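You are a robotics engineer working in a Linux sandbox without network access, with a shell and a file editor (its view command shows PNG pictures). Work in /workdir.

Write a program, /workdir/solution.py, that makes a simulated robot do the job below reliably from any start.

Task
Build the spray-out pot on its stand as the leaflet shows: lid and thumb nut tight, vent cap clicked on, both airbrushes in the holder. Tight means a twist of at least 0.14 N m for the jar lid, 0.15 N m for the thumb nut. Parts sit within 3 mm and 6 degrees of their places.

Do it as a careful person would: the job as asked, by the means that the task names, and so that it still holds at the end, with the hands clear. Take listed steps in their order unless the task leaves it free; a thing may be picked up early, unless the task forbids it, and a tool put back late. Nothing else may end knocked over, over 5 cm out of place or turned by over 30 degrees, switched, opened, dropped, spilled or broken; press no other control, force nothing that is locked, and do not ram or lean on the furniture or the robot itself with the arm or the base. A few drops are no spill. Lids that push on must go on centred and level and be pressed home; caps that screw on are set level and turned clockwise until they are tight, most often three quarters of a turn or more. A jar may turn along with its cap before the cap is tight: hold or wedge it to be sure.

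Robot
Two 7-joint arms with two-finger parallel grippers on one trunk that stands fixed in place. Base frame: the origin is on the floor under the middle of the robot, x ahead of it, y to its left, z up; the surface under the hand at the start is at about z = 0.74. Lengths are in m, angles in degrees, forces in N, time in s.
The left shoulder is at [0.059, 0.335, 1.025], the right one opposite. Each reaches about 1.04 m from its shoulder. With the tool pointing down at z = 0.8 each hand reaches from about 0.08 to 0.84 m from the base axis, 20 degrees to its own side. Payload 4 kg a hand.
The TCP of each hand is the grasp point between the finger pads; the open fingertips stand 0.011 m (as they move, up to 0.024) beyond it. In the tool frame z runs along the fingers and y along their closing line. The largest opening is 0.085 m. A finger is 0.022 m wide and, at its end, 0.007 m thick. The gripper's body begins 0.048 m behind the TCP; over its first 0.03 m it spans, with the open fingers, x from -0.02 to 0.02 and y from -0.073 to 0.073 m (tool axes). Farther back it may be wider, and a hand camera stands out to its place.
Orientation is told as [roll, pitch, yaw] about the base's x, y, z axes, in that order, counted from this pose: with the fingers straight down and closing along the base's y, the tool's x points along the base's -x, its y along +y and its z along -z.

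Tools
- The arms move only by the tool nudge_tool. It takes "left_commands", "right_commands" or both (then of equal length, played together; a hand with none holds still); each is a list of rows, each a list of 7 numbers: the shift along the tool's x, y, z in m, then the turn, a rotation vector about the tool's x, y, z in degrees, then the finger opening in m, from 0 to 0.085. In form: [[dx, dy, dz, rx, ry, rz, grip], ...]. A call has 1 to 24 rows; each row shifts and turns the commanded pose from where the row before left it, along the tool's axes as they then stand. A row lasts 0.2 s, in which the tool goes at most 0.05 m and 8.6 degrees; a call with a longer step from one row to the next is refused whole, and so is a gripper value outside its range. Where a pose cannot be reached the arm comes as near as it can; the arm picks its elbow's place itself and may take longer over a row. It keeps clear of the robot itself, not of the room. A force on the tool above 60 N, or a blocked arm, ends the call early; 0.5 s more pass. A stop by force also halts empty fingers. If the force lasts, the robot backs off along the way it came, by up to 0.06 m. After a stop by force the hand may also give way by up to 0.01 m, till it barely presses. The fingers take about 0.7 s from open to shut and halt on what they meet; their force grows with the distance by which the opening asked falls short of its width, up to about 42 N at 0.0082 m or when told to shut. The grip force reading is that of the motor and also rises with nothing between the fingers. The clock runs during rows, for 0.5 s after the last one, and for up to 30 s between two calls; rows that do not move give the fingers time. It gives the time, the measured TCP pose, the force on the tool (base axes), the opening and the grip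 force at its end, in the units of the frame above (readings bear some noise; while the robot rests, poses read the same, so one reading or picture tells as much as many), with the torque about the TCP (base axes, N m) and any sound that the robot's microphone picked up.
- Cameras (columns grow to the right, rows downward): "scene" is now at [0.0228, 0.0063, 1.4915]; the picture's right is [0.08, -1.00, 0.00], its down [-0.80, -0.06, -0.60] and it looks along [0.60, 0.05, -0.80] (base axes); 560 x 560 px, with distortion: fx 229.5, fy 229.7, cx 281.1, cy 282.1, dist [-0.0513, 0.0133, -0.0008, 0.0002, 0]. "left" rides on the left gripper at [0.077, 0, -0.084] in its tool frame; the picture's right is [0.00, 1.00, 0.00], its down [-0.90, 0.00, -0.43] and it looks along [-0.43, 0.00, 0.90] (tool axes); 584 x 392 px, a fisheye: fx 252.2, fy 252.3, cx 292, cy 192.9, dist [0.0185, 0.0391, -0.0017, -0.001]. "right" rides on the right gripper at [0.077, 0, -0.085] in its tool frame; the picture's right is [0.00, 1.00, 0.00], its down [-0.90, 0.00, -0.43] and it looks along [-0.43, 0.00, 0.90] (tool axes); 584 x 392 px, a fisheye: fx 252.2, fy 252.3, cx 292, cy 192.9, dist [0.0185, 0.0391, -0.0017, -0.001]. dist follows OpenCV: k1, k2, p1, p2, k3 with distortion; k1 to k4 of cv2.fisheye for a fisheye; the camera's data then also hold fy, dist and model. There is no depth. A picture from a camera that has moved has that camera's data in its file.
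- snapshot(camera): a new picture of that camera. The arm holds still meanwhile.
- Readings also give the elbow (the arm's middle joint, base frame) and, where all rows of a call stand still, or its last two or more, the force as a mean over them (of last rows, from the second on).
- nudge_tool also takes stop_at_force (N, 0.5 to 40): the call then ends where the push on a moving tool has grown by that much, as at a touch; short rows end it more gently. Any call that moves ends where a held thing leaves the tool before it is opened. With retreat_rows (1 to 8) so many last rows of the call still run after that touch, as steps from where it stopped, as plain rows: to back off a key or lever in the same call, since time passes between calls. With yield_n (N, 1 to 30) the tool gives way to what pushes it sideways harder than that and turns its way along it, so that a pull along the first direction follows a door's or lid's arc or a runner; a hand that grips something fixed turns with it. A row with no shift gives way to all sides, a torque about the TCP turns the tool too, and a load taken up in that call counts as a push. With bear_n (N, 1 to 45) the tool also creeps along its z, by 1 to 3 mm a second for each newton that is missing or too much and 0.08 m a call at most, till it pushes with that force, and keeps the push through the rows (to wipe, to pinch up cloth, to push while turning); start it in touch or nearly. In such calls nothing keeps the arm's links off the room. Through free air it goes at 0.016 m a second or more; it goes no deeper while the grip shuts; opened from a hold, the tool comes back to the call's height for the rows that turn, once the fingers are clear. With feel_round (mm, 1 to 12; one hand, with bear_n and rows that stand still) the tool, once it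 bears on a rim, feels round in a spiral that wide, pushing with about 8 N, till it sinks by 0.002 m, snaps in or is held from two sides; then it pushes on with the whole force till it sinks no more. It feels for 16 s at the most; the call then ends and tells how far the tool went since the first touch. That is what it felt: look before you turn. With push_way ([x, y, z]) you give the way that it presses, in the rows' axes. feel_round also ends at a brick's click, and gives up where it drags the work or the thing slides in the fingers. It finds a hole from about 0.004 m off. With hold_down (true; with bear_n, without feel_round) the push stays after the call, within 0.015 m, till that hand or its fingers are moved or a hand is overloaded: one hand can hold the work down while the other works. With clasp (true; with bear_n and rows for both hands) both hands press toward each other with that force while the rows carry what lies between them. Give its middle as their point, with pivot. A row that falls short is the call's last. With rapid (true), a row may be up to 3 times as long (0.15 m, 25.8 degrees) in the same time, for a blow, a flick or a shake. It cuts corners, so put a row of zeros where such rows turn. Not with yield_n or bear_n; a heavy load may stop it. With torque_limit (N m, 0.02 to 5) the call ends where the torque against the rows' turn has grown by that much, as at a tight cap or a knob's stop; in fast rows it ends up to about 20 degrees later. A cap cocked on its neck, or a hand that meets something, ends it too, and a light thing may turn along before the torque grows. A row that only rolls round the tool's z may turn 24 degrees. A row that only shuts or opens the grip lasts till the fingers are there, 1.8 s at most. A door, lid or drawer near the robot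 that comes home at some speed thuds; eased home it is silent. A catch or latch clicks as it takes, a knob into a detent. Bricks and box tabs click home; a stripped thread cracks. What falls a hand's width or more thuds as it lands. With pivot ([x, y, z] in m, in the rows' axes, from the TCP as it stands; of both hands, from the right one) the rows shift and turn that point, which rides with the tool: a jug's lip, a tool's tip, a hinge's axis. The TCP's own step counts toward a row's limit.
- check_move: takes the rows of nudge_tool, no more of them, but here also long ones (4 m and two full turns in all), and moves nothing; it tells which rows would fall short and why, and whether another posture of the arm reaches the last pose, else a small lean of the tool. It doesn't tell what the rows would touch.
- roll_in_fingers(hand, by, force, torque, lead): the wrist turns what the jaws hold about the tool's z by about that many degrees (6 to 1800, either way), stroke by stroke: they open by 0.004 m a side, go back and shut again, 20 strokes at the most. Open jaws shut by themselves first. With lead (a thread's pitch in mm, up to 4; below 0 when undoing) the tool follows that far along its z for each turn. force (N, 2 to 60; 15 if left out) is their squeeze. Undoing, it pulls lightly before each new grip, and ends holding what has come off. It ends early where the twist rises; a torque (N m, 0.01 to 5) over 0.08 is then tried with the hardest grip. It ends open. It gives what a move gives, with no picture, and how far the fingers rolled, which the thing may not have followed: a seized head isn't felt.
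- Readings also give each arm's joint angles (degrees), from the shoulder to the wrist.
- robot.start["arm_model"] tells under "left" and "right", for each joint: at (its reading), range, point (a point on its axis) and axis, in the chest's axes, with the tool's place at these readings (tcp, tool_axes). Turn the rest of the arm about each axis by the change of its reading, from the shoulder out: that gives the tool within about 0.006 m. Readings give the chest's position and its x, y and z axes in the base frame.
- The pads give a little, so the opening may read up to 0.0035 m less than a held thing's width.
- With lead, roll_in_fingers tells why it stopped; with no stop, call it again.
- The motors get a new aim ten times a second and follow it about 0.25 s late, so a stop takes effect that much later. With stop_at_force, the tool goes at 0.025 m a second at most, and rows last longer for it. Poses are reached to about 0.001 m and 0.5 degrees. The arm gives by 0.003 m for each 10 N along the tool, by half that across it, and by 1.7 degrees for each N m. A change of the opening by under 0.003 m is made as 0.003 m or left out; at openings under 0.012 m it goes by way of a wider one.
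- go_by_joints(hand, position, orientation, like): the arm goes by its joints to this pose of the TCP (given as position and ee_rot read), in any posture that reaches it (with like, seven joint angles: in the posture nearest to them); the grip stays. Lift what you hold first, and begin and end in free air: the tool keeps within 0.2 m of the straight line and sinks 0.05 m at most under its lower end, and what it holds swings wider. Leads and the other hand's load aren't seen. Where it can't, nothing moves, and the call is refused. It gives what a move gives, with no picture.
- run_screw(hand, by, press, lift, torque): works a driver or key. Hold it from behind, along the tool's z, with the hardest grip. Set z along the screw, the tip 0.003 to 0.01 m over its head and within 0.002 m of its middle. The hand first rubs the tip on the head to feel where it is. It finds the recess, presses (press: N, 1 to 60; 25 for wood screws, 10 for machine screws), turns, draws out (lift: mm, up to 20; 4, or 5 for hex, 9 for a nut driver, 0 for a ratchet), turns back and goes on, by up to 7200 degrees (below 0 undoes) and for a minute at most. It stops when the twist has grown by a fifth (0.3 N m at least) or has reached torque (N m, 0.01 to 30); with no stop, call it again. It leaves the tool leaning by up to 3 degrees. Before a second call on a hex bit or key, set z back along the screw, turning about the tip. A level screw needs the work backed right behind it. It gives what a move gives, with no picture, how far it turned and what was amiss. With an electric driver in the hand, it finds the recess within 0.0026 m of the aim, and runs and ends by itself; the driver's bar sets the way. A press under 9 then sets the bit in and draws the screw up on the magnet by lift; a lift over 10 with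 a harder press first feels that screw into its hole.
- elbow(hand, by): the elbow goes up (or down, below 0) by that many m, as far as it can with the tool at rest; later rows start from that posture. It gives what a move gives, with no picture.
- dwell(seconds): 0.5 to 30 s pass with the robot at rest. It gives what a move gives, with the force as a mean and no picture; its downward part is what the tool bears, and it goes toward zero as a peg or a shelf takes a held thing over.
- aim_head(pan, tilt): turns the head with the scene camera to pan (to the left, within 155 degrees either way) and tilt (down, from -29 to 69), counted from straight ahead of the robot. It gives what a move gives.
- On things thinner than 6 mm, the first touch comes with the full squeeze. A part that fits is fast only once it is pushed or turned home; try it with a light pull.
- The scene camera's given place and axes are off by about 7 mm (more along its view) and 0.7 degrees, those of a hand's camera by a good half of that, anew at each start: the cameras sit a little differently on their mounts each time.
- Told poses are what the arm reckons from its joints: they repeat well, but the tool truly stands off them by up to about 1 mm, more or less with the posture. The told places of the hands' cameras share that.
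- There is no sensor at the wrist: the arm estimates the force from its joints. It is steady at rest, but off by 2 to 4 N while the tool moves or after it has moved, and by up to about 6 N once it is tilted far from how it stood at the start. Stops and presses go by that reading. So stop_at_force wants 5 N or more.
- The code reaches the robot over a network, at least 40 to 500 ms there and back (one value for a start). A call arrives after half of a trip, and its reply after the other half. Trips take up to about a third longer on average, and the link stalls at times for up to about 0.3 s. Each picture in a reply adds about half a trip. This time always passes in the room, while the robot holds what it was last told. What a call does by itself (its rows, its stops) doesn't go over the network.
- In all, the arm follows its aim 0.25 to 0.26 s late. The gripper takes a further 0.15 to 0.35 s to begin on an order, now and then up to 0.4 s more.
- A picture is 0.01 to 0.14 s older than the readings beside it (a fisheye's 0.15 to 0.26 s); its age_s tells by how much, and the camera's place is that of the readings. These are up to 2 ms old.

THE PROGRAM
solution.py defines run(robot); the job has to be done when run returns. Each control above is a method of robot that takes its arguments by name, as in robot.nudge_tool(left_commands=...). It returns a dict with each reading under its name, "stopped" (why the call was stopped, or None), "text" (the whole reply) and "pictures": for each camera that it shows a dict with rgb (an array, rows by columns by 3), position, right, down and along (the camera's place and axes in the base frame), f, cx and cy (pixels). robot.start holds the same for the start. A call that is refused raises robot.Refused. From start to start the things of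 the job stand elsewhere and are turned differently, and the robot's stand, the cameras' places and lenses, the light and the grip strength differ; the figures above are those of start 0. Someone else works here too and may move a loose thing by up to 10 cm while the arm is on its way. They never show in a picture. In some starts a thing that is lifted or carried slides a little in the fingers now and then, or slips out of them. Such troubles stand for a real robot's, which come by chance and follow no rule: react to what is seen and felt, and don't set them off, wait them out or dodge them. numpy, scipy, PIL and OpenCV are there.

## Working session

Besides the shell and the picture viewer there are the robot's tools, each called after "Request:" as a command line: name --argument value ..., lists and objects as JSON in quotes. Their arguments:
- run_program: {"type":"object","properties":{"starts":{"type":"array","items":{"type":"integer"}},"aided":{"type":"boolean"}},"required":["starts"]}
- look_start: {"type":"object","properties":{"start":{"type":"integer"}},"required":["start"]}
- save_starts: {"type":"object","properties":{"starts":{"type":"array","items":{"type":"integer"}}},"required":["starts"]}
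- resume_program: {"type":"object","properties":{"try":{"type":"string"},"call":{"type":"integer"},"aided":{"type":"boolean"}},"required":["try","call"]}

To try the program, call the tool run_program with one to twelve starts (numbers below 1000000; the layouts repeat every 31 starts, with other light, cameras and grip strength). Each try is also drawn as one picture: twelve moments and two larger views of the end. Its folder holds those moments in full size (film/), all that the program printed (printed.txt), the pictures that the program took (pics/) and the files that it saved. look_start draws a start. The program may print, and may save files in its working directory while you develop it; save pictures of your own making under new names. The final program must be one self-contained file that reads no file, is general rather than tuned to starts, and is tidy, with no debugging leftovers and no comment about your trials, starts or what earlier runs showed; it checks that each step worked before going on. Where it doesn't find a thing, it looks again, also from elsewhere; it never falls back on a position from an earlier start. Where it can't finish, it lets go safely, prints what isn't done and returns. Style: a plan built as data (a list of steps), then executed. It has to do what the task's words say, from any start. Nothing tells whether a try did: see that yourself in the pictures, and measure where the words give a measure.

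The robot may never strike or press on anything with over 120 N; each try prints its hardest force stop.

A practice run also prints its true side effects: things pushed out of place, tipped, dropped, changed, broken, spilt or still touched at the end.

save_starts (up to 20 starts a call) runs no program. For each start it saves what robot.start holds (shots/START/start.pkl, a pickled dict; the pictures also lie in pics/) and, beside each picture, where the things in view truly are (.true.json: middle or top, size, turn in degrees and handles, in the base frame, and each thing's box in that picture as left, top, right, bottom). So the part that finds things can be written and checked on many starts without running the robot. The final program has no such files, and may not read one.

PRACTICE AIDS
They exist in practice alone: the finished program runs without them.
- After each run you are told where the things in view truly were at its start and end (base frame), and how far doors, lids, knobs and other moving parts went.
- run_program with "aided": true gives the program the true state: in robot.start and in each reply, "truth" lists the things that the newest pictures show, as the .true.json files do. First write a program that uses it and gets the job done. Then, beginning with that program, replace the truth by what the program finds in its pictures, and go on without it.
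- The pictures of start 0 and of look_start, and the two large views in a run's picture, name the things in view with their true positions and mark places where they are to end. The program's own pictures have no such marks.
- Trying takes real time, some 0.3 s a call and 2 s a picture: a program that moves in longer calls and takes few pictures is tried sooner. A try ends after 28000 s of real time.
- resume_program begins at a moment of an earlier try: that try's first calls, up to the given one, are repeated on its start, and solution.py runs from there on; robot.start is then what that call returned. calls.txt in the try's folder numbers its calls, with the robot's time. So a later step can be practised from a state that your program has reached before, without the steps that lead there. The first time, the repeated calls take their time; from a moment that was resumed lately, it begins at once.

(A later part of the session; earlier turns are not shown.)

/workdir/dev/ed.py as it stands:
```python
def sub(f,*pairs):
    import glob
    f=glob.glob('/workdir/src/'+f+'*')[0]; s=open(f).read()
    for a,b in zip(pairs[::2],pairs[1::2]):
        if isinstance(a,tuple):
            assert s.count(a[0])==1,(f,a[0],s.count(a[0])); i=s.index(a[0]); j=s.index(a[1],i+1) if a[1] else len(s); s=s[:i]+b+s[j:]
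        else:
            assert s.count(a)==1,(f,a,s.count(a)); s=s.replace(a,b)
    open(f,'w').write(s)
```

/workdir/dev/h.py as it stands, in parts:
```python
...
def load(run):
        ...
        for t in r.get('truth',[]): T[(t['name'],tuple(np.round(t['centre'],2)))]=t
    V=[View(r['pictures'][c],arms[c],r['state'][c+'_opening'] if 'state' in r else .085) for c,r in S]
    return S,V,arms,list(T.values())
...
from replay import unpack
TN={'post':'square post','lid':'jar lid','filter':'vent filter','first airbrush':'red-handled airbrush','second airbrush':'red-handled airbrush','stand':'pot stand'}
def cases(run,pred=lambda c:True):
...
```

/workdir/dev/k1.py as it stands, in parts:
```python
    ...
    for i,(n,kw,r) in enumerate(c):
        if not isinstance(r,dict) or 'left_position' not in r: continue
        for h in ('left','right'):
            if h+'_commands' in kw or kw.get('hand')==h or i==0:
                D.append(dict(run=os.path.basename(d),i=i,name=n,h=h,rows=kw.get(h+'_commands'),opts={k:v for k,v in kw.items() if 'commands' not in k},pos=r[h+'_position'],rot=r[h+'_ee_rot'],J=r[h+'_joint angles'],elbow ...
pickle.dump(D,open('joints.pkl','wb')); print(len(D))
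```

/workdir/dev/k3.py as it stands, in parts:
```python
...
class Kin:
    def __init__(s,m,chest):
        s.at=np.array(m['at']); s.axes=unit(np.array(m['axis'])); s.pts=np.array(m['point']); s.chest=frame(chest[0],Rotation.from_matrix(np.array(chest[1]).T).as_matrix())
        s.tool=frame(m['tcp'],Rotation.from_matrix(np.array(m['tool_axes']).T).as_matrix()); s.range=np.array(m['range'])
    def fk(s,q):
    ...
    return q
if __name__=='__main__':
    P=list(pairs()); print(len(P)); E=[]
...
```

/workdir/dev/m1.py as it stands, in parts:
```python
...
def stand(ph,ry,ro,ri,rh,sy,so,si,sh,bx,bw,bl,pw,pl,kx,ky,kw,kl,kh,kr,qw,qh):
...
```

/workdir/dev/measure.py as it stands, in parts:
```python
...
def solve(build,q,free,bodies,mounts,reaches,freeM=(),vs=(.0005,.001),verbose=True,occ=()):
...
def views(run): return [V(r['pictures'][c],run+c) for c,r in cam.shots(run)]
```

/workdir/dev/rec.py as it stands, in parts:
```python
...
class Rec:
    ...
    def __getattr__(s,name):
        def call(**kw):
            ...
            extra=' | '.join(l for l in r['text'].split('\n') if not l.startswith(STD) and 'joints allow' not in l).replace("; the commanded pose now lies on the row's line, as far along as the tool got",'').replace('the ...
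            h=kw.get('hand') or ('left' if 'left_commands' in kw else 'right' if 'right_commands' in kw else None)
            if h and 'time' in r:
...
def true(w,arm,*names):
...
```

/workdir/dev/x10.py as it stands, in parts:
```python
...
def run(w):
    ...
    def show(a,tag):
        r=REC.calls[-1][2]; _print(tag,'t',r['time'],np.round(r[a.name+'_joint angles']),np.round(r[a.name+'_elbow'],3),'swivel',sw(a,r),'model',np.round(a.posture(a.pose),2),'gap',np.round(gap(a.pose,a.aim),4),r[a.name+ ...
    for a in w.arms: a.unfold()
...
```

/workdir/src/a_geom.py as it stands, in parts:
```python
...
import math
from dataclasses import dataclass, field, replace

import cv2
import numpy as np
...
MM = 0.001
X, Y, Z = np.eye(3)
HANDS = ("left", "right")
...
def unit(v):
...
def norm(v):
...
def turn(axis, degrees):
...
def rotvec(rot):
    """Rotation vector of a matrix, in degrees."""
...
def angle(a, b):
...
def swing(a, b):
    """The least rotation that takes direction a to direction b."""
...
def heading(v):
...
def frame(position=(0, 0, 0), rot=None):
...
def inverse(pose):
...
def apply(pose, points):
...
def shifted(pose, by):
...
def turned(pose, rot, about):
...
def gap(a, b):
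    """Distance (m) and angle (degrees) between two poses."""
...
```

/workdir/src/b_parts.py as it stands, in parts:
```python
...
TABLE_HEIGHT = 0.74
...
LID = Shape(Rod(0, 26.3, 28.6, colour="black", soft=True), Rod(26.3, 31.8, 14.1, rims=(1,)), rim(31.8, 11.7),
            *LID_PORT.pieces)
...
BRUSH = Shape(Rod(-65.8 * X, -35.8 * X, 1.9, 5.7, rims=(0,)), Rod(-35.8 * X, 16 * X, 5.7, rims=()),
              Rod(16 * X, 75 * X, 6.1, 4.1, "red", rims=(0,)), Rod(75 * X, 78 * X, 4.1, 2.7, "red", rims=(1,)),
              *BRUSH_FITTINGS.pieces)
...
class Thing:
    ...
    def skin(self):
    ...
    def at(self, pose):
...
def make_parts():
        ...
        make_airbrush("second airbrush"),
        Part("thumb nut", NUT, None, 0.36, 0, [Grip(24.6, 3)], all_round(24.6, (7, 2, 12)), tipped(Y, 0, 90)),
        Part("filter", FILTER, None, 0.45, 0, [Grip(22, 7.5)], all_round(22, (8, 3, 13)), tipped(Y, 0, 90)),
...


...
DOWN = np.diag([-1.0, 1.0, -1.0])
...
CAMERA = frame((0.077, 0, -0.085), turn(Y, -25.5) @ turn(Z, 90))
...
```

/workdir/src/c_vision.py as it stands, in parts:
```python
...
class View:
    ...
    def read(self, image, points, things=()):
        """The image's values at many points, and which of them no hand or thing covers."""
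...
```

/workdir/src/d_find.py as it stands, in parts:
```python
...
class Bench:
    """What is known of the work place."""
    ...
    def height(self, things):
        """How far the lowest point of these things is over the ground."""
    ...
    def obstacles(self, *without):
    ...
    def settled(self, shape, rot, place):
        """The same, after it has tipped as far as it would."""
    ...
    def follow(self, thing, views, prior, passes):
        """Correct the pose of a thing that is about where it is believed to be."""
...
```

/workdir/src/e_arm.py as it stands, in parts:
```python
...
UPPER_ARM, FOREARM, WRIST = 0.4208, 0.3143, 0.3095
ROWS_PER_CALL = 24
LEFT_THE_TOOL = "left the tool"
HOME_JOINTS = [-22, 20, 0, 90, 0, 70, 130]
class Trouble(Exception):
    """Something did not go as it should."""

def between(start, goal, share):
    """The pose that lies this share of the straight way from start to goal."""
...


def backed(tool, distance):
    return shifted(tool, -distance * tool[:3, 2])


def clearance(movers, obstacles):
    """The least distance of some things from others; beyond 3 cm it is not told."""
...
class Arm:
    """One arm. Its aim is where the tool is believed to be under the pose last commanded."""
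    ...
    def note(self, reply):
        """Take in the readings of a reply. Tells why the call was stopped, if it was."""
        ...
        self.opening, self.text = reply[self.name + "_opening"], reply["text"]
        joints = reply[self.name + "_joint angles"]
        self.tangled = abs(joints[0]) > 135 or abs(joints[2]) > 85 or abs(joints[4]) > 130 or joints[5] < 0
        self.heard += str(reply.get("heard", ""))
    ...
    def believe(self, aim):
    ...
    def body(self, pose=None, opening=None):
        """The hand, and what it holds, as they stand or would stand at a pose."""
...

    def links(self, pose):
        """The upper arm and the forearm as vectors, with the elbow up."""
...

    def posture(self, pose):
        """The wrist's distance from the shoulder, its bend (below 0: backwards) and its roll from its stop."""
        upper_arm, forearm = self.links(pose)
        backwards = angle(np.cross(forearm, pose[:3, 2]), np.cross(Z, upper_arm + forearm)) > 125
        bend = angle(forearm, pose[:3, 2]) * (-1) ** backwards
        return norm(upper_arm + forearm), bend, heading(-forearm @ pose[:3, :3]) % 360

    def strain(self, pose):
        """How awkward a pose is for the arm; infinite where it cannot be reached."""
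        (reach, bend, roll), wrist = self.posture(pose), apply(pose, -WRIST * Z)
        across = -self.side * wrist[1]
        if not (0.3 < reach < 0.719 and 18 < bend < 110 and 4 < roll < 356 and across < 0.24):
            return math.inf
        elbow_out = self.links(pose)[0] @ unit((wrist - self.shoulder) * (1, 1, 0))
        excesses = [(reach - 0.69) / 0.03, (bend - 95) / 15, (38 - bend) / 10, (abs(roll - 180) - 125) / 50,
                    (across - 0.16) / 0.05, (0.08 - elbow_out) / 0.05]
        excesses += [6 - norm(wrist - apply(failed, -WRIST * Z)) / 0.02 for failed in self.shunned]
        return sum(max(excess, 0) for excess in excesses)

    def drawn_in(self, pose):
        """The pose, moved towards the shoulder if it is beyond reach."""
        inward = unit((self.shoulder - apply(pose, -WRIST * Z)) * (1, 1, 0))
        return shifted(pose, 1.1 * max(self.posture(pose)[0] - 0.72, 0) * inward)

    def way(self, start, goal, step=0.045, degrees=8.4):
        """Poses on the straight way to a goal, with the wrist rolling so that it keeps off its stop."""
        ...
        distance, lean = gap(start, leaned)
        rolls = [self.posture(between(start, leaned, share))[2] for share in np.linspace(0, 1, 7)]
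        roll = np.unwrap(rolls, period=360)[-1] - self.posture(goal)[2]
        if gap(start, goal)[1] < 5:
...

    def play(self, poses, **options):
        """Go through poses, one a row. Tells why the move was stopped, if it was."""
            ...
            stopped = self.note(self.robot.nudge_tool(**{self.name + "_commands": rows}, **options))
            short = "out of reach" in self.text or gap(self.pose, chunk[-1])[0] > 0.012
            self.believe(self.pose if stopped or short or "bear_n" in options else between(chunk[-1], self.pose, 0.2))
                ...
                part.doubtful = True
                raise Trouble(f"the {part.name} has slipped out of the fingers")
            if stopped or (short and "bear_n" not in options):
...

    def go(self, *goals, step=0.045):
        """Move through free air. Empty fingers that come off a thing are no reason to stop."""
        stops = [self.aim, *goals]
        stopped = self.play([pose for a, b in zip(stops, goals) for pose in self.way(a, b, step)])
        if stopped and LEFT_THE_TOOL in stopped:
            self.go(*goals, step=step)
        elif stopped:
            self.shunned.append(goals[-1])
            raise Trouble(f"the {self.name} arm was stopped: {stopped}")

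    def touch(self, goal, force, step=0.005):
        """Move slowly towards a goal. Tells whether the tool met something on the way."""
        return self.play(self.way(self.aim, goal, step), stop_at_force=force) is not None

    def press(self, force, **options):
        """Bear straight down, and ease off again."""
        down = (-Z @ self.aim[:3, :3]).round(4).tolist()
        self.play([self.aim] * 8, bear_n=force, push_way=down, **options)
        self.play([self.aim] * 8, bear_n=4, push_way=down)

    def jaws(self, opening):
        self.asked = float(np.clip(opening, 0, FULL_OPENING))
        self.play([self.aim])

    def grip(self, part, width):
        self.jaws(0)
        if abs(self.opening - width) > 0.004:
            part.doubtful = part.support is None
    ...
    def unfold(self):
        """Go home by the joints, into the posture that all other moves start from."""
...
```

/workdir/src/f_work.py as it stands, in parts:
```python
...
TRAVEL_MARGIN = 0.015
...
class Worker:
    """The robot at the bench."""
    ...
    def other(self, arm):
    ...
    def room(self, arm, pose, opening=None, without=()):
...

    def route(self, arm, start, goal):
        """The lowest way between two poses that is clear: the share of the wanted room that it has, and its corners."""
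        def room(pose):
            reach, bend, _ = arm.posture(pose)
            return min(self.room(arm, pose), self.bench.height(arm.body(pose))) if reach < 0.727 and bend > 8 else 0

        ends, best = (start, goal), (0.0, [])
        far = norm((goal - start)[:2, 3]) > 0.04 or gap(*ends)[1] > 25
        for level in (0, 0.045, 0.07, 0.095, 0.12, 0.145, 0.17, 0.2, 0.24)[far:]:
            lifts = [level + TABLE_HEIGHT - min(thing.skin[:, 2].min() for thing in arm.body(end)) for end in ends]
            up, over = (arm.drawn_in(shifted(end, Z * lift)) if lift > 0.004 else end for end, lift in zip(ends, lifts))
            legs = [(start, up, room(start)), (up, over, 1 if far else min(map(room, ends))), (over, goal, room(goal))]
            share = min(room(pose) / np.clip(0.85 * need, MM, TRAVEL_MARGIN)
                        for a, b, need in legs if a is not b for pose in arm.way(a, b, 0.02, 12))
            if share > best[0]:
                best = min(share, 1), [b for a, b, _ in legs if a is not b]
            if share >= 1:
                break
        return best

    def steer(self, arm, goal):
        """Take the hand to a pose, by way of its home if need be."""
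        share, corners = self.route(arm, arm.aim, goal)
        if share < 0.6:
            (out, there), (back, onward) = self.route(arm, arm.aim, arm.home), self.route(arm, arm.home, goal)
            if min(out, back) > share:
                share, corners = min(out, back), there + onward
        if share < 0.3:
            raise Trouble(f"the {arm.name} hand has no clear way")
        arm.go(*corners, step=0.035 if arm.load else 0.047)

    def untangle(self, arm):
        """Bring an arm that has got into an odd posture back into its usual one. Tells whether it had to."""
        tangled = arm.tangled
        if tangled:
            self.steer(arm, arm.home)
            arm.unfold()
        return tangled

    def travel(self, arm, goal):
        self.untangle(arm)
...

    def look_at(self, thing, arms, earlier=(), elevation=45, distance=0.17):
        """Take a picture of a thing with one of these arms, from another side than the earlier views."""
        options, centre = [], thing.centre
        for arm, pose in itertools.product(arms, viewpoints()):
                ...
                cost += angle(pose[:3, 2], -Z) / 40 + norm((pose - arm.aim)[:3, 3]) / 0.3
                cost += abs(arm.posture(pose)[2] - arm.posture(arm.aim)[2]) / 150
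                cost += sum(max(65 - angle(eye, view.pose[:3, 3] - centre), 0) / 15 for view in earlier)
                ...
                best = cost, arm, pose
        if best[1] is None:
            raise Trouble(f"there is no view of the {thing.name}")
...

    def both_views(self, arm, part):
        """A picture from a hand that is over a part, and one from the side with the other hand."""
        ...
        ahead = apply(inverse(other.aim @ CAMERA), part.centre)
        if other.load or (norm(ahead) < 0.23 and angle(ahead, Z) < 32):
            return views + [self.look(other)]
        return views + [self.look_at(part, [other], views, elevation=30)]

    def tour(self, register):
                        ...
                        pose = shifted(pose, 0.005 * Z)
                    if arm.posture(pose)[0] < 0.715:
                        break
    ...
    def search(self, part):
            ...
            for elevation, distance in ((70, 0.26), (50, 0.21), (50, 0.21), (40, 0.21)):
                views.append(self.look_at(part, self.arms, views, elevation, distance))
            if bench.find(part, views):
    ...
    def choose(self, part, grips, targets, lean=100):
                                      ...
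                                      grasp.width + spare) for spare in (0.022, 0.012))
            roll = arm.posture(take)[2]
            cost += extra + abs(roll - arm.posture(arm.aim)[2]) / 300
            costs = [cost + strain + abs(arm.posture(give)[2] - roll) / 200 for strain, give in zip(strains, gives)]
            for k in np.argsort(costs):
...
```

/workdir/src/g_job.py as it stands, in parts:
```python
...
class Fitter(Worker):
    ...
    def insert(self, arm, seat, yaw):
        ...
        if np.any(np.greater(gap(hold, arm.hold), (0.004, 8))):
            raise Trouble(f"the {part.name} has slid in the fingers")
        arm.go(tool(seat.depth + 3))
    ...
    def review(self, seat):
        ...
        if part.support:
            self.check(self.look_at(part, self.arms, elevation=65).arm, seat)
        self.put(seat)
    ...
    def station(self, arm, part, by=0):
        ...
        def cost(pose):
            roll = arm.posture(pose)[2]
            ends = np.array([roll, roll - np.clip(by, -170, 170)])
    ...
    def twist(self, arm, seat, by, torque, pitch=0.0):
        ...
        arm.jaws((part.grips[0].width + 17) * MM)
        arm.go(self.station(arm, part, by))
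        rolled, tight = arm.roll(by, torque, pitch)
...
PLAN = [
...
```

```bash
cd /workdir; cp -r src /workdir/src_bak1; cat > /tmp/e.py <<'E'
exec(open('/workdir/dev/ed.py').read())
sub('e',
'''        joints = reply[self.name + "_joint angles"]
''','''        joints, self.elbow = reply[self.name + "_joint angles"], reply[self.name + "_elbow"]
''',
('    def posture(self, pose):','    def drawn_in'),
'''    def posture(self, pose):
        """How the arm stands at a pose, with the elbow up."""
        upper_arm, forearm = self.links(pose)
        bend = angle(forearm, pose[:3, 2])
        sideways = angle(np.cross(forearm, pose[:3, 2]), np.cross(Z, upper_arm + forearm))
        slack = min(bend - 0.3 * sideways, 145 - sideways)
        return Posture(norm(upper_arm + forearm), bend, slack, heading(-forearm @ pose[:3, :3]) % 360)

    def strain(self, pose):
        """How awkward a pose is for the arm; infinite where it cannot be reached."""
        (reach, bend, slack, roll), wrist = self.posture(pose), apply(pose, -WRIST * Z)
        across = -self.side * wrist[1]
        if not (0.3 < reach < 0.719 and bend < 110 and slack > 16 and 4 < roll < 356 and across < 0.24):
            return math.inf
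        elbow_out = self.links(pose)[0] @ unit((wrist - self.shoulder) * (1, 1, 0))
        excesses = [(reach - 0.69) / 0.03, (bend - 95) / 15, (32 - slack) / 8, (abs(roll - 180) - 125) / 50,
                    (across - 0.16) / 0.05, (0.08 - elbow_out) / 0.05]
        excesses += [6 - norm(wrist - apply(failed, -WRIST * Z)) / 0.02 for failed in self.shunned]
        return sum(max(excess, 0) for excess in excesses)

''',
'self.posture(pose)[0] - 0.72','self.posture(pose).reach - 0.72',
'self.posture(between(start, leaned, share))[2]','self.posture(between(start, leaned, share)).roll',
'self.posture(goal)[2]','self.posture(goal).roll',
'''def between(start''','''class Posture(NamedTuple):
    """Of the wrist: its distance from the shoulder, its bend, how far it is from flipping over,
    and its roll from its stop."""
    reach: float
    bend: float
    slack: float
    roll: float


def between(start''',
('    def go(self, *goals','    def touch'),
'''    def follow(self, poses):
        """Go through poses in free air. Empty fingers that come off a thing are no reason to stop."""
        stopped = self.play(poses)
        if stopped and LEFT_THE_TOOL in stopped:
            reached = int(np.argmin([np.dot(gap(self.aim, pose), (200, 1)) for pose in poses]))
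            self.follow(self.way(self.aim, poses[reached]) + poses[reached + 1:])
        elif stopped:
            self.shunned.append(poses[-1])
            raise Trouble(f"the {self.name} arm was stopped: {stopped}")

    def go(self, goal, step=0.045):
        self.follow(self.way(self.aim, goal, step))

    def cruise(self, corners):
        """Go a longer way. The elbow sinks as the hand leans, so it is raised between the stretches."""
        step, stretch = 0.035 if self.load else 0.045, []
        poses = [pose for a, b in zip([self.aim] + corners, corners) for pose in self.way(a, b, step)]
        for pose in poses:
            stretch += [pose] if stretch else self.way(self.aim, pose, step)
            if pose is poses[-1] or angle(pose[:3, 2], self.aim[:3, 2]) > 25:
                self.follow(stretch)
                self.raise_elbow()
                stretch = []

    def raise_elbow(self):
        sag = (self.shoulder + self.links(self.pose)[0] - self.elbow)[2]
        if sag > 0.02:
            self.note(self.robot.elbow(hand=self.name, by=round(float(sag), 3)))
            self.believe(self.pose)

''')
sub('a','from dataclasses import dataclass, field, replace\n','from dataclasses import dataclass, field, replace\nfrom typing import NamedTuple\n')
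sub('f',
'''            reach, bend, _ = arm.posture(pose)
            return min(self.room(arm, pose), self.bench.height(arm.body(pose))) if reach < 0.727 and bend > 8 else 0
''','''            reach, bend, slack, _ = arm.posture(pose)
            in_reach = reach < 0.727 and bend < 114 and slack > 8
            return min(self.room(arm, pose), self.bench.height(arm.body(pose))) if in_reach else 0
''',
'''        ends, best = (start, goal), (0.0, [])
''','''        ends, best = (start, goal := goal.copy()), (0.0, [])
''',
'''        arm.go(*corners, step=0.035 if arm.load else 0.047)''','''        arm.cruise(corners)''',
'abs(arm.posture(pose)[2] - arm.posture(arm.aim)[2])','abs(arm.posture(pose).roll - arm.posture(arm.aim).roll)',
'arm.posture(pose)[0] < 0.715','arm.posture(pose).reach < 0.715',
'roll = arm.posture(take)[2]','roll = arm.posture(take).roll',
'abs(roll - arm.posture(arm.aim)[2])','abs(roll - arm.posture(arm.aim).roll)',
'arm.posture(give)[2]','arm.posture(give).roll')
sub('g','arm.posture(pose)[0]','arm.posture(pose).reach','roll = arm.posture(pose)[2]','roll = arm.posture(pose).roll','arm.posture(arm.aim)[2]','arm.posture(arm.aim).roll')
E
python3 /tmp/e.py; grep -n "posture(" src/*.py | grep "\)\[" ; cd dev; cat > sim.py <<'E'
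"""Offline kinematic rehearsal: min-norm IK, perfect sight, random drops and slides.  sim.py FROM TO [drop] [slide] [-v]"""
from h import *
import json, collections, traceback
from multiprocessing import Pool
START=pickle.load(open('/workdir/shots/3/start.pkl','rb'))
class Kin:
    def __init__(s,m):
        s.at=np.array(m['at']); s.axes=unit(np.array(m['axis'])); s.pts=np.array(m['point']); s.chest=frame((0,0,1.0247))
        s.tool=frame(m['tcp'],Rotation.from_matrix(np.array(m['tool_axes']).T).as_matrix()); s.range=np.array(m['range']); s.q=s.at.copy(); s.cmd=s.fk(s.q)[0]; s.open=0.085
    def fk(s,q):
        T=s.chest; A=[];P=[]
        for a,p,d in zip(s.axes,s.pts,q-s.at):
            A.append(T[:3,:3]@a); P.append(apply(T,p)); R=turn(a,d); T=T@frame(p-R@p,R)
        T=T@s.tool; A=np.array(A);P=np.array(P)
        return T,np.vstack([np.cross(A,T[:3,3]-P).T,A.T]),P
    def ik(s,q,goal):
        q=np.array(q,float)
        for _ in range(30):
            T,J,_p=s.fk(q); e=np.r_[(goal-T)[:3,3],np.radians(rotvec(goal[:3,:3]@T[:3,:3].T))]
            if norm(e)<3e-4: break
            W=np.ones(7)
            for _ in range(2):
                dq=W*(J.T@np.linalg.solve((J*W)@J.T+1e-4*np.eye(6),e)); W=W*~((q<=s.range[:,0])&(dq<0)|(q>=s.range[:,1])&(dq>0))
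            dq*=min(1,0.3/np.abs(dq).max()); q=np.clip(q+np.degrees(dq),*s.range.T)
        return q
def segdist(a,b,c,d): return np.linalg.norm(np.linspace(a,b,9)[:,None]-np.linspace(c,d,9),axis=2).min()
class Fake:
    class Refused(Exception): pass
    def __init__(s):
        s.K={h:Kin(START['arm_model'][h]) for h in HANDS}; s.start=s.reply(); s.n=0; s.ev=collections.Counter(); s.m=dict(j6=99,elb=9,arms=9); s.hook=lambda h:None
    def reply(s,text='',stopped=None):
        r={'text':text,'stopped':stopped,'chest position':[0,0,1.0247],'chest axes':np.eye(3)}
        for h,k in s.K.items():
            T,_,P=k.fk(k.q); r.update({h+'_position':T[:3,3],h+'_ee_rot':Rotation.from_matrix(T[:3,:3]@DOWN).as_euler('xyz',degrees=True),h+'_opening':k.open,h+'_joint angles':k.q,h+'_elbow':P[3]})
        return r
    def watch(s,h):
        P,Q=(k.fk(k.q)[2] for k in s.K.values()); m=s.m
        m['j6']=min(m['j6'],s.K[h].q[5]); m['elb']=min(m['elb'],P[3,2],Q[3,2]); m['arms']=min(m['arms'],*(segdist(P[i],P[j],Q[k],Q[l]) for i,j in((3,5),(5,6)) for k,l in((3,5),(5,6))))
    def nudge_tool(s,**kw):
        s.n+=1; h='left' if 'left_commands' in kw else 'right'; k=s.K[h]
        if s.n>3000: raise RuntimeError('too many calls')
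        for r in kw[h+'_commands']:
            if norm(r[:3])>0.05 or norm(r[3:6])>8.6: raise RuntimeError('row too long')
        for r in kw[h+'_commands']:
            k.open=r[6] or k.open
            if not any(r[:6]): continue
            k.cmd=k.cmd@frame(r[:3],Rotation.from_rotvec(r[3:6],degrees=True).as_matrix()); k.q=k.ik(k.q,k.cmd); s.watch(h); T=k.fk(k.q)[0]
            if np.any(np.greater(gap(T,k.cmd),(0.005,2))): s.ev['short']+=1; say('short',h,k.q.round()); k.cmd=T; return s.reply('out of reach')
            if s.hook(h): return s.reply(stopped='left the tool')
        return s.reply()
    def dwell(s,**kw): s.n+=1; return s.reply()
    def elbow(s,hand,by):
        s.n+=1; s.ev['elbow']+=1; k=s.K[hand]
        for _ in range(60):
            _,J,P=k.fk(k.q); v=np.linalg.svd(J)[2][-1]*4; c=[k.ik(k.q+v,k.cmd),k.ik(k.q-v,k.cmd)]; z=[k.fk(q)[2][3,2] for q in c]
            if max(z)<P[3,2]+0.0015: break
            k.q=c[int(np.argmax(z))]; s.watch(hand)
        return s.reply()
    def go_by_joints(s,hand,position,orientation,like):
        s.n+=1; s.ev['unfold']+=1; k=s.K[hand]; say('unfold',hand,k.q.round()); k.cmd=frame(position,Rotation.from_euler('xyz',orientation,degrees=True).as_matrix()@DOWN); k.q=k.ik(like,k.cmd); return s.reply()
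V='-v' in sys.argv
def say(*a):
    if V: sys.stdout.write(' '.join(map(str,a))+'\n')
SEATS={s.arguments[0].part:s.arguments[0] for s in PLAN if s.arguments}
def layout(seed,rng):
    T={}
    for f in glob.glob(f'/workdir/shots/{seed%31}/pics/*.true.json'):
        for t in json.load(open(f))['things']: T[t['name'],tuple(t['centre'])]=t
    get=lambda n:[t for t in T.values() if t['name']==n]
    B=Bench(); c=get('pot stand')[0]['centre']; B.board.pose=B.stand.pose=B.clutter.pose=frame((c[0],c[1],0.746))
    B.leaflet.pose=B.board.pose@frame((rng.uniform(.215,.228),rng.uniform(-.12,.0),-0.006))
    for n,p in B.parts.items():
        ts=get(TN.get(n,n))[n=='second airbrush':]
        near=[B.board.pose@s for s in p.stores if not ts or norm(apply(B.board.pose@s,p.shape.centre)-ts[0]['centre'])<0.02]
        near=[q for q in near if not any(o.pose is not None and gap(o.pose,q)[0]<.01 for o in B.parts.values())]
        if near: p.pose=near[0]; continue
        t=ts[0]; rot=turn(Z,t['yaw']+90)
        if t['tilt']>45: rot=rot@(p.rests[rng.integers(2)] if p.shape is BRUSH else turn(Z,rng.uniform(0,360))@p.rests[1])
        p.pose=B.settled(p.shape,rot,np.array(t['centre']))
    while clearance(list(B.parts.values()),[B.leaflet])<0.004: B.leaflet.pose=shifted(B.leaflet.pose,(0.0005,-0.005,0))
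    return B
def job(seed):
    rng=np.random.default_rng(seed); B=layout(seed,rng); R=Fake(); w=Fitter(R); b=w.bench; held={}; notes=[]; t0=time.process_time()
    globals()['print']=lambda m:(notes.append(m),say('PRINT',m))
    def sync():
        for h,(p,hold) in held.items(): p.pose=R.K[h].cmd@hold
    def see(p,*a):
        sync()
        if p.name in B.parts:
            p.pose=B.parts[p.name].pose
        return True
    def find(p,views):
        see(p); p.doubtful=False
        if not p.period: p.pose=B.parts[p.name].pose=p.pose@frame(rot=turn(Z,heading(-Z@p.pose[:3,:3])))
        return True
    def fall(p,rot,spread):
        for k in range(200):
            q=B.settled(p.shape,rot,p.centre+rng.normal(0,spread+k*0.001,3))
            if clearance([p.at(q)],B.obstacles(p))>0.001: break
        p.pose=q; say('lands',p.name,np.round(p.centre,3),'tilt',round(angle(q[:3,2],Z)))
    def hook(h):
        if h in held and not b.parts[held[h][0].name].support:
            sync(); p,hold=held[h]; u=rng.random()
            if u<DROP/40:
                del held[h]; R.K[h].open=0; R.ev['drop']+=1; fall(p,turn(Z,rng.uniform(0,360))@p.rests[rng.integers(len(p.rests))],0.03); return True
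            if u>1-SLIDE/40:
                R.ev['slide']+=1; held[h]=p,turned(shifted(hold,rng.normal(0,.002,3)*(1,0,1)),turn(Y,rng.normal(0,10)),0.012*Z)
    R.hook=hook
    def find_board(views): b.board.pose=b.stand.pose=b.clutter.pose=B.board.pose; return True
    b.find_board=find_board; b.find_leaflet=lambda v:setattr(b.leaflet,'pose',B.leaflet.pose); b.calibrate=lambda v:True; b.balance=lambda v:None
    b.find=find; b.follow=b.track=b.shows=see
    class Vw:
        def __init__(s,arm,*a,**k): s.arm=arm; s.pose=arm.aim@CAMERA; R.n+=2
    w.look=Vw
    for arm in w.arms:
        def patch(arm):
            h=arm.name
            def grip(part,width):
                R.K[h].open=width; Arm.grip(arm,part,width); held[h]=B.parts[part.name],inverse(R.K[h].cmd)@B.parts[part.name].pose; say('grip',h,part.name,'lean',round(angle(arm.aim[:3,2],-Z)),R.K[h].q.round())
            def jaws(o):
                if o>0 and h in held:
                    sync(); p=held.pop(h)[0]; seat=SEATS[p.name]; t=w.target(seat); say('free',h,p.name,'lean',round(angle(arm.aim[:3,2],-Z)),R.K[h].q.round())
                    if gap(p.pose,t)[0]<0.008: p.pose=frame(t[:3,3],turn(Z,heading(p.pose[:3,0])))
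                    elif any(gap(p.pose,B.board.pose@s)[0]<0.01 for s in p.stores): p.pose=min((B.board.pose@s for s in p.stores),key=lambda q:gap(q,p.pose)[0])
                    else:
                        R.ev['aside']+=1; rot=p.pose[:3,:3]; up=Z@rot
                        ups=[Z@r@turn(Z,k) for r in p.rests for k in range(0,360,p.period or 10)]+[Z@r@turn(Z,k) for r in p.rests for k in range(0,360,10)]*(p.shape is LID)
                        fall(p,swing(rot@max(ups,key=lambda u:u@up),Z)@rot,0)
                Arm.jaws(arm,o)
            def touch(goal,force,step=0.005):
                down=arm.load and goal[2,3]<arm.aim[2,3]
                return Arm.touch(arm,shifted(goal,0.005*Z) if down else goal,force,step) or bool(down)
            def roll(by,torque,pitch):
                p=min((B.parts['lid'],B.parts['thumb nut']),key=lambda p:norm(p.centre-arm.aim[:3,3])); seat=SEATS[p.name]; th=seat.thread
                left=((p.pose-w.target(seat))[2,3]/MM/th.pitch+th.turns)*360; free=p.name=='lid' and not held
                d=by if free else min(by,left); p.pose=shifted(p.pose,-Z*d/360*th.pitch*MM*(not free))@frame(rot=turn(Z,-d))
                k=R.K[h]; k.q[6]=np.clip(k.q[6]+d,-165,165); k.cmd=k.fk(k.q)[0]; arm.note(R.reply()); arm.believe(arm.pose); return d,d<by
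            arm.grip,arm.jaws,arm.touch,arm.roll=grip,jaws,touch,roll; arm.press=lambda *a,**k:setattr(arm,'heard','snap')
        patch(arm)
    try:
        left=list(itertools.dropwhile(lambda s:(say('STEP',s.words),w.carry_out(s))[1],PLAN)); left+=[s for s in LET_GO if not w.carry_out(s)]
    except Exception: left=[None]; notes.append(traceback.format_exc()[-300:])
    R.ev['unfold']-=2
    notes=[f'{n}x {m.split(": ",1)[-1][:200]}' for m,n in collections.Counter(notes).items() if 'slipped out' not in m and 'has slid' not in m]
    return seed,not left,R.n,+R.ev,{k:round(float(v),2) for k,v in R.m.items()},notes,round(time.process_time()-t0)
A=[a for a in sys.argv[1:] if a[0]!='-']; DROP,SLIDE=(float(x) for x in (A[2:]+[0,0])[:2])
if __name__=='__main__':
    out=[]
    for r in (map if V else Pool(2).imap)(job,range(int(A[0]),int(A[1]))):
        out.append(r)
        if not r[1] or r[5] or r[3]['unfold'] or r[4]['arms']<0.13 or r[4]['elb']<1.0 or '-a' in sys.argv: sys.stdout.write(f"{r[0]} {'ok' if r[1] else 'FAIL'} {r[2]} {dict(r[3])} {r[4]} {r[5]} {r[6]}s\n".replace("'",'')); sys.stdout.flush()
    sys.stdout.write(f"ok {sum(r[1] for r in out)}/{len(out)} calls {np.mean([r[2] for r in out]):.0f} {dict(sum((r[3] for r in out),collections.Counter()))} cpu {np.mean([r[6] for r in out]):.0f}\n")
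E
time python3 sim.py 0 4 -a 2>&1 | cut -c1-400 | tail -20
```

```text
hang the splash guard into the jar: the left hand has no clear way
hang the splash guard into the jar: the left hand has no clear way
take the hands away: the left hand has no clear way
take the hands away: the left hand has no clear way
take the hands away: the left hand has no clear way
take the hands away: the left hand has no clear way
take the hands away: the left hand has no clear way
take the hands away: the left hand has no clear way
take the hands away: the left hand has no clear way
take the hands away: the left hand has no clear way
set the filter into the lid: the right hand has no clear way
set the filter into the lid: the right hand has no clear way
set the filter into the lid: the right hand has no clear way
set the filter into the lid: the right hand has no clear way
set the filter into the lid: the right hand has no clear way
set the filter into the lid: the right hand has no clear way
set the filter into the lid: the right hand has no clear way
set the filter into the lid: the right hand has no clear way
3 FAIL 214 {unfold: 1, elbow: 2} {j6: 25.67, elb: 1.14, arms: 0.08} [] 21s
ok 2/4 calls 315 {'elbow': 9, 'short': 1, 'unfold': 3} cpu 19grep: Unmatched ) or \)

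real	0m41.485s
user	1m17.985s
sys	0m0.224s
```

```bash
cd /workdir/dev; sed -i "s/globals()\['print'\]=/sys.modules['h'].print=/" sim.py; python3 - <<'E'
s=open('sim.py').read()
s=s.replace("    w.look=Vw\n","""    w.look=Vw
    def route(arm,a,g):
        r=Worker.route(w,arm,a,g)
        if V and r[0]<0.6:
            f=lambda p:f'{np.round(p[:3,3],2)} z{np.round(p[:3,2],2)} {np.round(arm.posture(p),2)}'
            P=np.array([arm.posture(p) for p in arm.way(a,g)]); say('  route',arm.name,round(r[0],2),f(a),'->',f(g),'min',P.min(0).round(2),'max',P.max(0).round(2))
        return r
    w.route=route
""")
open('sim.py','w').write(s)
E
(python3 sim.py 0 1 -v 2>&1 | uniq | cut -c1-260 | head -12) & python3 sim.py 3 4 -v 2>&1 | uniq | cut -c1-260 | head -24 > /tmp/o; wait; cat /tmp/o
```

```text
STEP find the stand and the parts
unfold left [-16.  19. -35.  87.  11.  77. 160.]
unfold right [ -1.  20. -39.  86.  13.  78. 141.]
STEP set the jar into the stand's ring
grip left jar lean 0 [  4.  51.  -3.  75.   3.  54. 121.]
free left jar lean 0 [ 22.  54.  -7.  65.   7.  61. 120.]
STEP hang the splash guard into the jar
grip left splash guard lean 30 [ -5.  76.   9.  27. -40.  67.  10.]
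short left [  24.   58.    7.  133. -175.   91.  175.]
PRINT hang the splash guard into the jar: the left arm was stopped: it fell short
  route left 0.0 [0.61 0.11 0.89] z[ 0.89 -0.41 -0.19] [  0.31  88.13 -30.42 359.42] -> [0.45 0.5  1.03] z[ 0.  0. -1.] [ 0.53 73.79 73.79 47.12] min [  0.28  21.33 -29.35  47.12] max [  0.53  85.93  73.79 351.06]
PRINT hang the splash guard into the jar: the left hand has no clear way
STEP find the stand and the parts
unfold left [-16.  19. -35.  87.  11.  77. 160.]
unfold right [ -1.  20. -39.  86.  13.  78. 141.]
STEP set the jar into the stand's ring
grip left jar lean 0 [ -2.  63.   2.  48.  -2.  70. 114.]
free left jar lean 0 [22. 51.  0. 71. -0. 58. 99.]
STEP hang the splash guard into the jar
grip left splash guard lean 0 [  2.  42.   3.  95.  -3.  43. 107.]
free left splash guard lean 0 [ 20.  48.  -3.  68.   3.  63. 112.]
STEP set the lid on the jar
grip left lid lean 0 [ 20.  43.  12.  98. -13.  40.  64.]
free left lid lean 0 [26. 48.  9. 69. -7. 63. 68.]
STEP screw the lid tight
  route right 0.0 [0.64 0.01 0.87] z[-0.28  0.7  -0.66] [  0.68  83.16  68.7  266.75] -> [0.55 0.12 0.8 ] z[ 0.98 -0.09 -0.17] [ 0.54 74.71 42.95 20.91] min [  0.42  19.8  -33.29  20.91] max [  0.67  79.32  64.75 260.24]
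grip right jar lean 80 [  65.   75.    4.   83.  104.   69. -159.]
free right jar lean 80 [  65.   75.    4.   83.  104.   69. -159.]
STEP turn the lid's port to the front
unfold left [  8.  20.  45.  90. -14.  76. 148.]
STEP set the filter into the lid
  route right 0.05 [0.54 0.12 0.8 ] z[ 0.98 -0.09 -0.17] [ 0.54 75.24 44.02 20.54] -> [ 0.45 -0.5   1.03] z[ 0.  0. -1.] [  0.53  73.79  73.79 312.88] min [ 0.31 17.14 -5.49 24.18] max [  0.53  73.79  73.79 312.88]
PRINT set the filter into the lid: the right hand has no clear way
  route right 0.03 [0.54 0.12 0.8 ] z[ 0.98 -0.09 -0.17] [ 0.54 75.24 44.01 20.54] -> [ 0.45 -0.5   1.03] z[ 0.  0. -1.] [  0.53  73.79  73.79 312.88] min [ 0.31 17.13 -5.5  24.18] max [  0.53  73.79  73.79 312.88]
PRINT set the filter into the lid: the right hand has no clear way
  route right 0.03 [0.54 0.12 0.8 ] z[ 0.98 -0.09 -0.17] [ 0.54 75.24 44.01 20.54] -> [ 0.45 -0.5   1.03] z[ 0.  0. -1.] [  0.53  73.79  73.79 312.88] min [ 0.31 17.13 -5.5  24.18] max [  0.53  73.79  73.79 312.88]
```

```bash
cd /workdir; cat > /tmp/e.py <<'E'
exec(open('/workdir/dev/ed.py').read())
sub('e',
('class Posture','def between'),'''class Posture(NamedTuple):
    """How a wrist stands: its distance from the shoulder, how far it is bent, to which side
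    (0: downwards), and its roll from its stop."""
    reach: float
    bend: float
    side: float
    roll: float

    @property
    def slack(self):
        """By about how many degrees the wrist is safe from flipping over."""
        return min(self.bend - 0.3 * abs(self.side), 145 - abs(self.side))


def forearm_axes(wrist):
    """The axes of a forearm (z along it, y level) that ends at this offset from the shoulder, with the elbow up."""
    cosine = (FOREARM ** 2 + norm(wrist) ** 2 - UPPER_ARM ** 2) / (2 * FOREARM * norm(wrist))
    pitch = angle(wrist, Z) + math.degrees(math.acos(np.clip(cosine, -1, 1)))
    return turn(Z, heading(wrist)) @ turn(Y, pitch)


''',
('    def links(self','    def play'),
'''    def wrist(self, pose):
        return apply(pose, -WRIST * Z) - self.shoulder

    def upper_arm(self, pose):
        return self.wrist(pose) - FOREARM * forearm_axes(self.wrist(pose))[:, 2]

    def posture(self, pose):
        wrist = self.wrist(pose)
        rot = forearm_axes(wrist).T @ pose[:3, :3]
        return Posture(norm(wrist), angle(rot[:, 2], Z), heading(rot[:, 2]), heading(-rot[2]) % 360)

    def strain(self, pose):
        """How awkward a pose is for the arm; infinite where it cannot be reached."""
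        posture, wrist = self.posture(pose), self.wrist(pose)
        (reach, bend, _, roll), across = posture, -self.side * (self.shoulder + wrist)[1]
        if not (0.3 < reach < 0.719 and bend < 110 and posture.slack > 16 and 12 < roll < 348 and across < 0.24):
            return math.inf
        elbow_out = self.upper_arm(pose) @ unit(wrist * (1, 1, 0))
        excesses = [(reach - 0.69) / 0.03, (bend - 95) / 15, (32 - posture.slack) / 8, (abs(roll - 180) - 125) / 50,
                    (across - 0.16) / 0.05, (0.08 - elbow_out) / 0.05]
        excesses += [6 - norm(wrist - self.wrist(failed)) / 0.02 for failed in self.shunned]
        return sum(max(excess, 0) for excess in excesses)

    def drawn_in(self, pose):
        """The pose, moved towards the shoulder if it is beyond reach."""
        wrist = self.wrist(pose)
        return shifted(pose, -1.1 * max(norm(wrist) - 0.72, 0) * unit(wrist * (1, 1, 0)))

    def sweep(self, start, goal, step=0.04, degrees=7.5):
        """Poses on a way to a goal on which the wrist's joints turn evenly, so that none of them
        meets its stop. The tool does not sink under the straight line."""
        ends = [np.r_[self.posture(end), end[2, 3], self.wrist(end)] for end in (start, goal)]

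        def poses(count):
            for reach, bend, side, roll, height, *out in np.linspace(*ends, count + 1)[1:-1]:
                wrist = reach * unit(out)
                rot = forearm_axes(wrist) @ turn(Z, side) @ turn(Y, bend) @ turn(Z, -roll)
                place = self.shoulder + wrist + WRIST * rot[:, 2]
                yield self.drawn_in(frame(place + max(height - place[2], 0) * Z, rot))
            yield goal

        rough = [start, *poses(6)]
        return list(poses(math.ceil(6 * np.max(np.divide(list(map(gap, rough, rough[1:])), (step, degrees))))))

''',
('    def follow(self, poses','    def press'),
'''    def go(self, *goals, step=0.045):
        """Move through free air. Empty fingers that come off a thing are no reason to stop."""
        stopped = self.play([pose for a, b in zip([self.aim, *goals], goals) for pose in straight(a, b, step)])
        if stopped and LEFT_THE_TOOL in stopped:
            self.go(*goals[np.argmin([np.dot(gap(self.aim, goal), (200, 1)) for goal in goals]):], step=step)
        elif stopped:
            self.shunned.append(goals[-1])
            raise Trouble(f"the {self.name} arm was stopped: {stopped}")

    def cruise(self, poses):
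        """Go a longer way. The elbow sinks as the hand leans, so it is raised between the stretches."""
        stretch = []
        for pose in poses:
            stretch.append(pose)
            if pose is poses[-1] or angle(pose[:3, 2], self.aim[:3, 2]) > 25:
                self.go(*stretch)
                stretch, sag = [], (self.shoulder + self.upper_arm(self.pose) - self.elbow)[2]
                if sag > 0.02:
                    self.note(self.robot.elbow(hand=self.name, by=round(float(sag), 3)))
                    self.believe(self.pose)
                    self.go(pose)

    def touch(self, goal, force, step=0.005):
        """Move slowly towards a goal. Tells whether the tool met something on the way."""
        return self.play(straight(self.aim, goal, step), stop_at_force=force) is not None

''',
'''def backed(tool''','''def straight(start, goal, step, degrees=8.4):
    """Poses on the straight way to a goal."""
    count = max(1, math.ceil(max(np.divide(gap(start, goal), (step, degrees)))))
    return [between(start, goal, k / count) for k in range(1, count + 1)]


def backed(tool''')
sub('f',('    def route(self','    def travel'),
'''    def route(self, arm, start, goal):
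        """The lowest clear way between two poses: the share of the wanted room that it has, and its poses."""
        def room(pose):
            posture = arm.posture(pose)
            in_reach = posture.reach < 0.727 and 10 < posture.bend < 116
            return min(self.room(arm, pose), self.bench.height(arm.body(pose))) if in_reach else 0

        ends, best = (start, goal), (0.0, [])
        far = norm((goal - start)[:2, 3]) > 0.04 or gap(*ends)[1] > 25
        for level in (0, 0.045, 0.07, 0.095, 0.12, 0.145, 0.17, 0.2, 0.24, 0.28)[far:]:
            lifts = [level + TABLE_HEIGHT - min(thing.skin[:, 2].min() for thing in arm.body(end)) for end in ends]
            up, over = (arm.drawn_in(shifted(end, Z * lift)) if lift > 0.004 else end for end, lift in zip(ends, lifts))
            legs = [(straight(start, up, 0.02) * (up is not start), room(start)),
                    (arm.sweep(up, over, 0.02, 12), 1 if far else min(map(room, ends))),
                    (straight(over, goal, 0.02) * (over is not goal), room(goal))]
            share = min(room(pose) / np.clip(0.85 * need, MM, TRAVEL_MARGIN) for leg, need in legs for pose in leg)
            if share > best[0]:
                best = min(share, 1), [up] * (up is not start) + arm.sweep(up, over) + [goal] * (over is not goal)
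            if share >= 1:
                break
        return best

    def steer(self, arm, goal):
        """Take the hand to a pose, by way of its home if need be."""
        share, poses = self.route(arm, arm.aim, goal)
        if share < 0.6:
            (out, there), (back, onward) = self.route(arm, arm.aim, arm.home), self.route(arm, arm.home, goal)
            if min(out, back) > share:
                share, poses = min(out, back), there + onward
        if share < 0.3:
            arm.shunned.append(goal)
            raise Trouble(f"the {arm.name} hand has no clear way")
        arm.cruise(poses)

    def untangle(self, arm):
        """Bring an arm that has got into an odd posture back into its usual one. Tells whether it had to."""
        tangled = arm.tangled
        if tangled:
            self.back_off(arm)
            arm.go(arm.drawn_in(shifted(arm.aim, Z * (arm.home - arm.aim)[2, 3])))
            arm.unfold()
        return tangled

''',
'''        if other.load or (norm(ahead) < 0.23 and angle(ahead, Z) < 32):
            return views + [self.look(other)]
        return views + [self.look_at(part, [other], views, elevation=30)]
''','''        in_place = other.load or (norm(ahead) < 0.23 and angle(ahead, Z) < 32)
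        vantage = None if in_place else self.vantage(part, [other], views, elevation=30)
        if vantage:
            self.travel(*vantage)
        return views + [self.look(other)]
''',
('    def look_at(self','        options, centre'),
'''    def vantage(self, thing, arms, earlier=(), elevation=45, distance=0.17):
        """The arm and the pose, if any, for a picture of a thing from another side than the earlier views."""
''',
('        if best[1] is None:','    def both_views'),
'''        return best[1:] if best[1] else None

    def look_at(self, thing, earlier=(), elevation=45, distance=0.17):
        vantage = self.vantage(thing, self.arms, earlier, elevation, distance)
        if not vantage:
            raise Trouble(f"there is no view of the {thing.name}")
        self.travel(*vantage)
        return self.look(vantage[0])

''','self.look_at(part, self.arms, views,','self.look_at(part, views,')
sub('g','self.look_at(part, self.arms, elevation=65)','self.look_at(part, elevation=65)',
'arm.go(self.station(arm, part, by))','arm.go(*arm.sweep(arm.aim, self.station(arm, part, by)))')
E
python3 /tmp/e.py; cd dev; sed -i 's/arm.way(a,g)/arm.sweep(a,g)/' sim.py;  time python3 sim.py 0 31 2>&1 | cut -c1-300 | tail -32
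```

```text
2 FAIL 220 {unfold: 1, elbow: 2} {j6: 23.58, elb: 1.11, arms: 0.14} [8x the right hand has no clear way] 23s
3 FAIL 222 {unfold: 1, elbow: 3} {j6: 39.66, elb: 1.13, arms: 0.13} [8x the right hand has no clear way] 22s
4 FAIL 233 {unfold: 1, elbow: 3} {j6: 39.03, elb: 1.11, arms: 0.13} [8x the right hand has no clear way] 26s
5 FAIL 136 {elbow: 2, short: 2} {j6: 37.77, elb: 1.04, arms: 0.16} [1x the right hand has no clear way, 7x the left hand has no clear way, 8x the left hand has no clear way] 20s
6 FAIL 232 {unfold: 1, elbow: 4} {j6: 39.23, elb: 1.1, arms: 0.14} [8x the right hand has no clear way] 24s
7 FAIL 234 {unfold: 1, elbow: 4} {j6: 36.46, elb: 1.12, arms: 0.15} [8x the right hand has no clear way] 24s
8 FAIL 230 {unfold: 1, elbow: 3} {j6: 43.76, elb: 1.11, arms: 0.13} [8x the right hand has no clear way] 26s
11 FAIL 234 {unfold: 2, elbow: 2} {j6: 22.38, elb: 1.12, arms: 0.17} [8x the right hand has no clear way] 25s
multiprocessing.pool.RemoteTraceback: 
"""
Traceback (most recent call last):
  File "/workdir/dev/sim.py", line 83, in job
    rng=np.random.default_rng(seed); B=layout(seed,rng); R=Fake(); w=Fitter(R); b=w.bench; held={}; notes=[]; t0=time.process_time()
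                                       ~~~~~~^^^^^^^^^^
  File "/workdir/dev/sim.py", line 70, in layout
    B=Bench(); c=get('pot stand')[0]['centre']; B.board.pose=B.stand.pose=B.clutter.pose=frame((c[0],c[1],0.746))
                 ~~~~~~~~~~~~~~~~^^^
IndexError: list index out of range
"""

The above exception was the direct cause of the following exception:

Traceback (most recent call last):
  File "/workdir/dev/sim.py", line 156, in <module>
    for r in (map if V else Pool(2).imap)(job,range(int(A[0]),int(A[1]))):
             ~~~~~~~~~~~~~~~~~~~~~~~~~~~~^^^^^^^^^^^^^^^^^^^^^^^^^^^^^^^^
IndexError: list index out of range
real	3m0.433s
user	5m58.168s
sys	0m0.167s
```

```bash
cd /workdir/dev; python3 - <<'E'
s=open('sim.py').read()
s=s.replace("c=get('pot stand')[0]['centre'];","c=get('pot stand')[0]['centre'] if get('pot stand') else np.array(get('pot board')[0]['centre'])-(.045,0,0);")
s=s.replace("        t=ts[0]; rot=","""        while not ts:
            c=apply(B.board.pose,(rng.uniform(-.1,.15),rng.uniform(-.3,.3),0))
            if clearance([p.at(frame(c))],B.obstacles())>0.02 and min(norm(c-t['centre']) for t in T.values())>0.08: ts=[dict(centre=c,yaw=-90,tilt=80*(p.shape is BRUSH))]
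        t=ts[0]; rot=""")
open('sim.py','w').write(s)
E
(python3 sim.py 5 6 -v 2>&1 | uniq | cut -c1-260 | head -16|tail -11) & python3 sim.py 3 4 -v 2>&1 | uniq | cut -c1-260 | head -21 |tail -9 > /tmp/o; wait; cat /tmp/o
```

```text
free left jar lean 0 [35. 55. -3. 63.  3. 62. 97.]
STEP hang the splash guard into the jar
grip left splash guard lean 15 [   7.   49.   15.   87.  -30.   56. -118.]
free left splash guard lean 65 [  62.   83.   12.   25.   44.  106. -118.]
STEP set the lid on the jar
  route right 0.0 [ 0.59 -0.15  0.86] z[-0.28  0.7  -0.66] [  0.62  82.87  43.87 283.81] -> [ 0.45 -0.5   1.03] z[ 0.  0. -1.] [  0.53  73.79   0.   312.88] min [  0.53  73.79   0.   285.89] max [  0.61  82.51  40.17 312.88]
PRINT set the lid on the jar: the right hand has no clear way
short left [  70.   87.   58.   10.    2.  117. -107.]
short left [  71.   86.   59.   12.    2.  117. -106.]
  route right 0.54 [ 0.59 -0.15  0.86] z[-0.28  0.7  -0.66] [  0.62  82.87  43.87 283.81] -> [ 0.45 -0.5   1.03] z[ 0.  0. -1.] [  0.53  73.79   0.   312.88] min [  0.53  73.79   0.   285.89] max [  0.61  82.51  40.17 312.88]
  route left 0.0 [ 0.49 -0.1   0.93] z[ 0.46  0.78 -0.42] [  0.74 124.05  61.6  284.24] -> [0.5  0.07 0.82] z[ 0.  0. -1.] [  0.53  49.     0.   210.86] min [  0.53  49.     0.   210.86] max [  0.72 118.17  56.56 286.2 ]
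STEP screw the lid tight
grip right jar lean 80 [  72.   75.   14.   83.   98.   62. -161.]
free right jar lean 80 [  72.   75.   14.   83.   98.   62. -161.]
STEP turn the lid's port to the front
unfold left [ 47.  60.  94.  50. -68. 111.  13.]
STEP set the filter into the lid
  route right 0.0 [0.54 0.12 0.8 ] z[ 0.98 -0.09 -0.17] [   0.54   75.24 -100.98   20.54] -> [ 0.45 -0.5   1.03] z[ 0.  0. -1.] [  0.53  73.79   0.   312.88] min [  0.53  73.79 -98.06  29.04] max [  0.54  75.18   0.   312.88]
PRINT set the filter into the lid: the right hand has no clear way
  route right 0.0 [0.54 0.12 0.8 ] z[ 0.98 -0.09 -0.17] [   0.54   75.24 -100.99   20.53] -> [ 0.45 -0.5   1.03] z[ 0.  0. -1.] [  0.53  73.79   0.   312.88] min [  0.53  73.79 -98.07  29.03] max [  0.54  75.18   0.   312.88]
```

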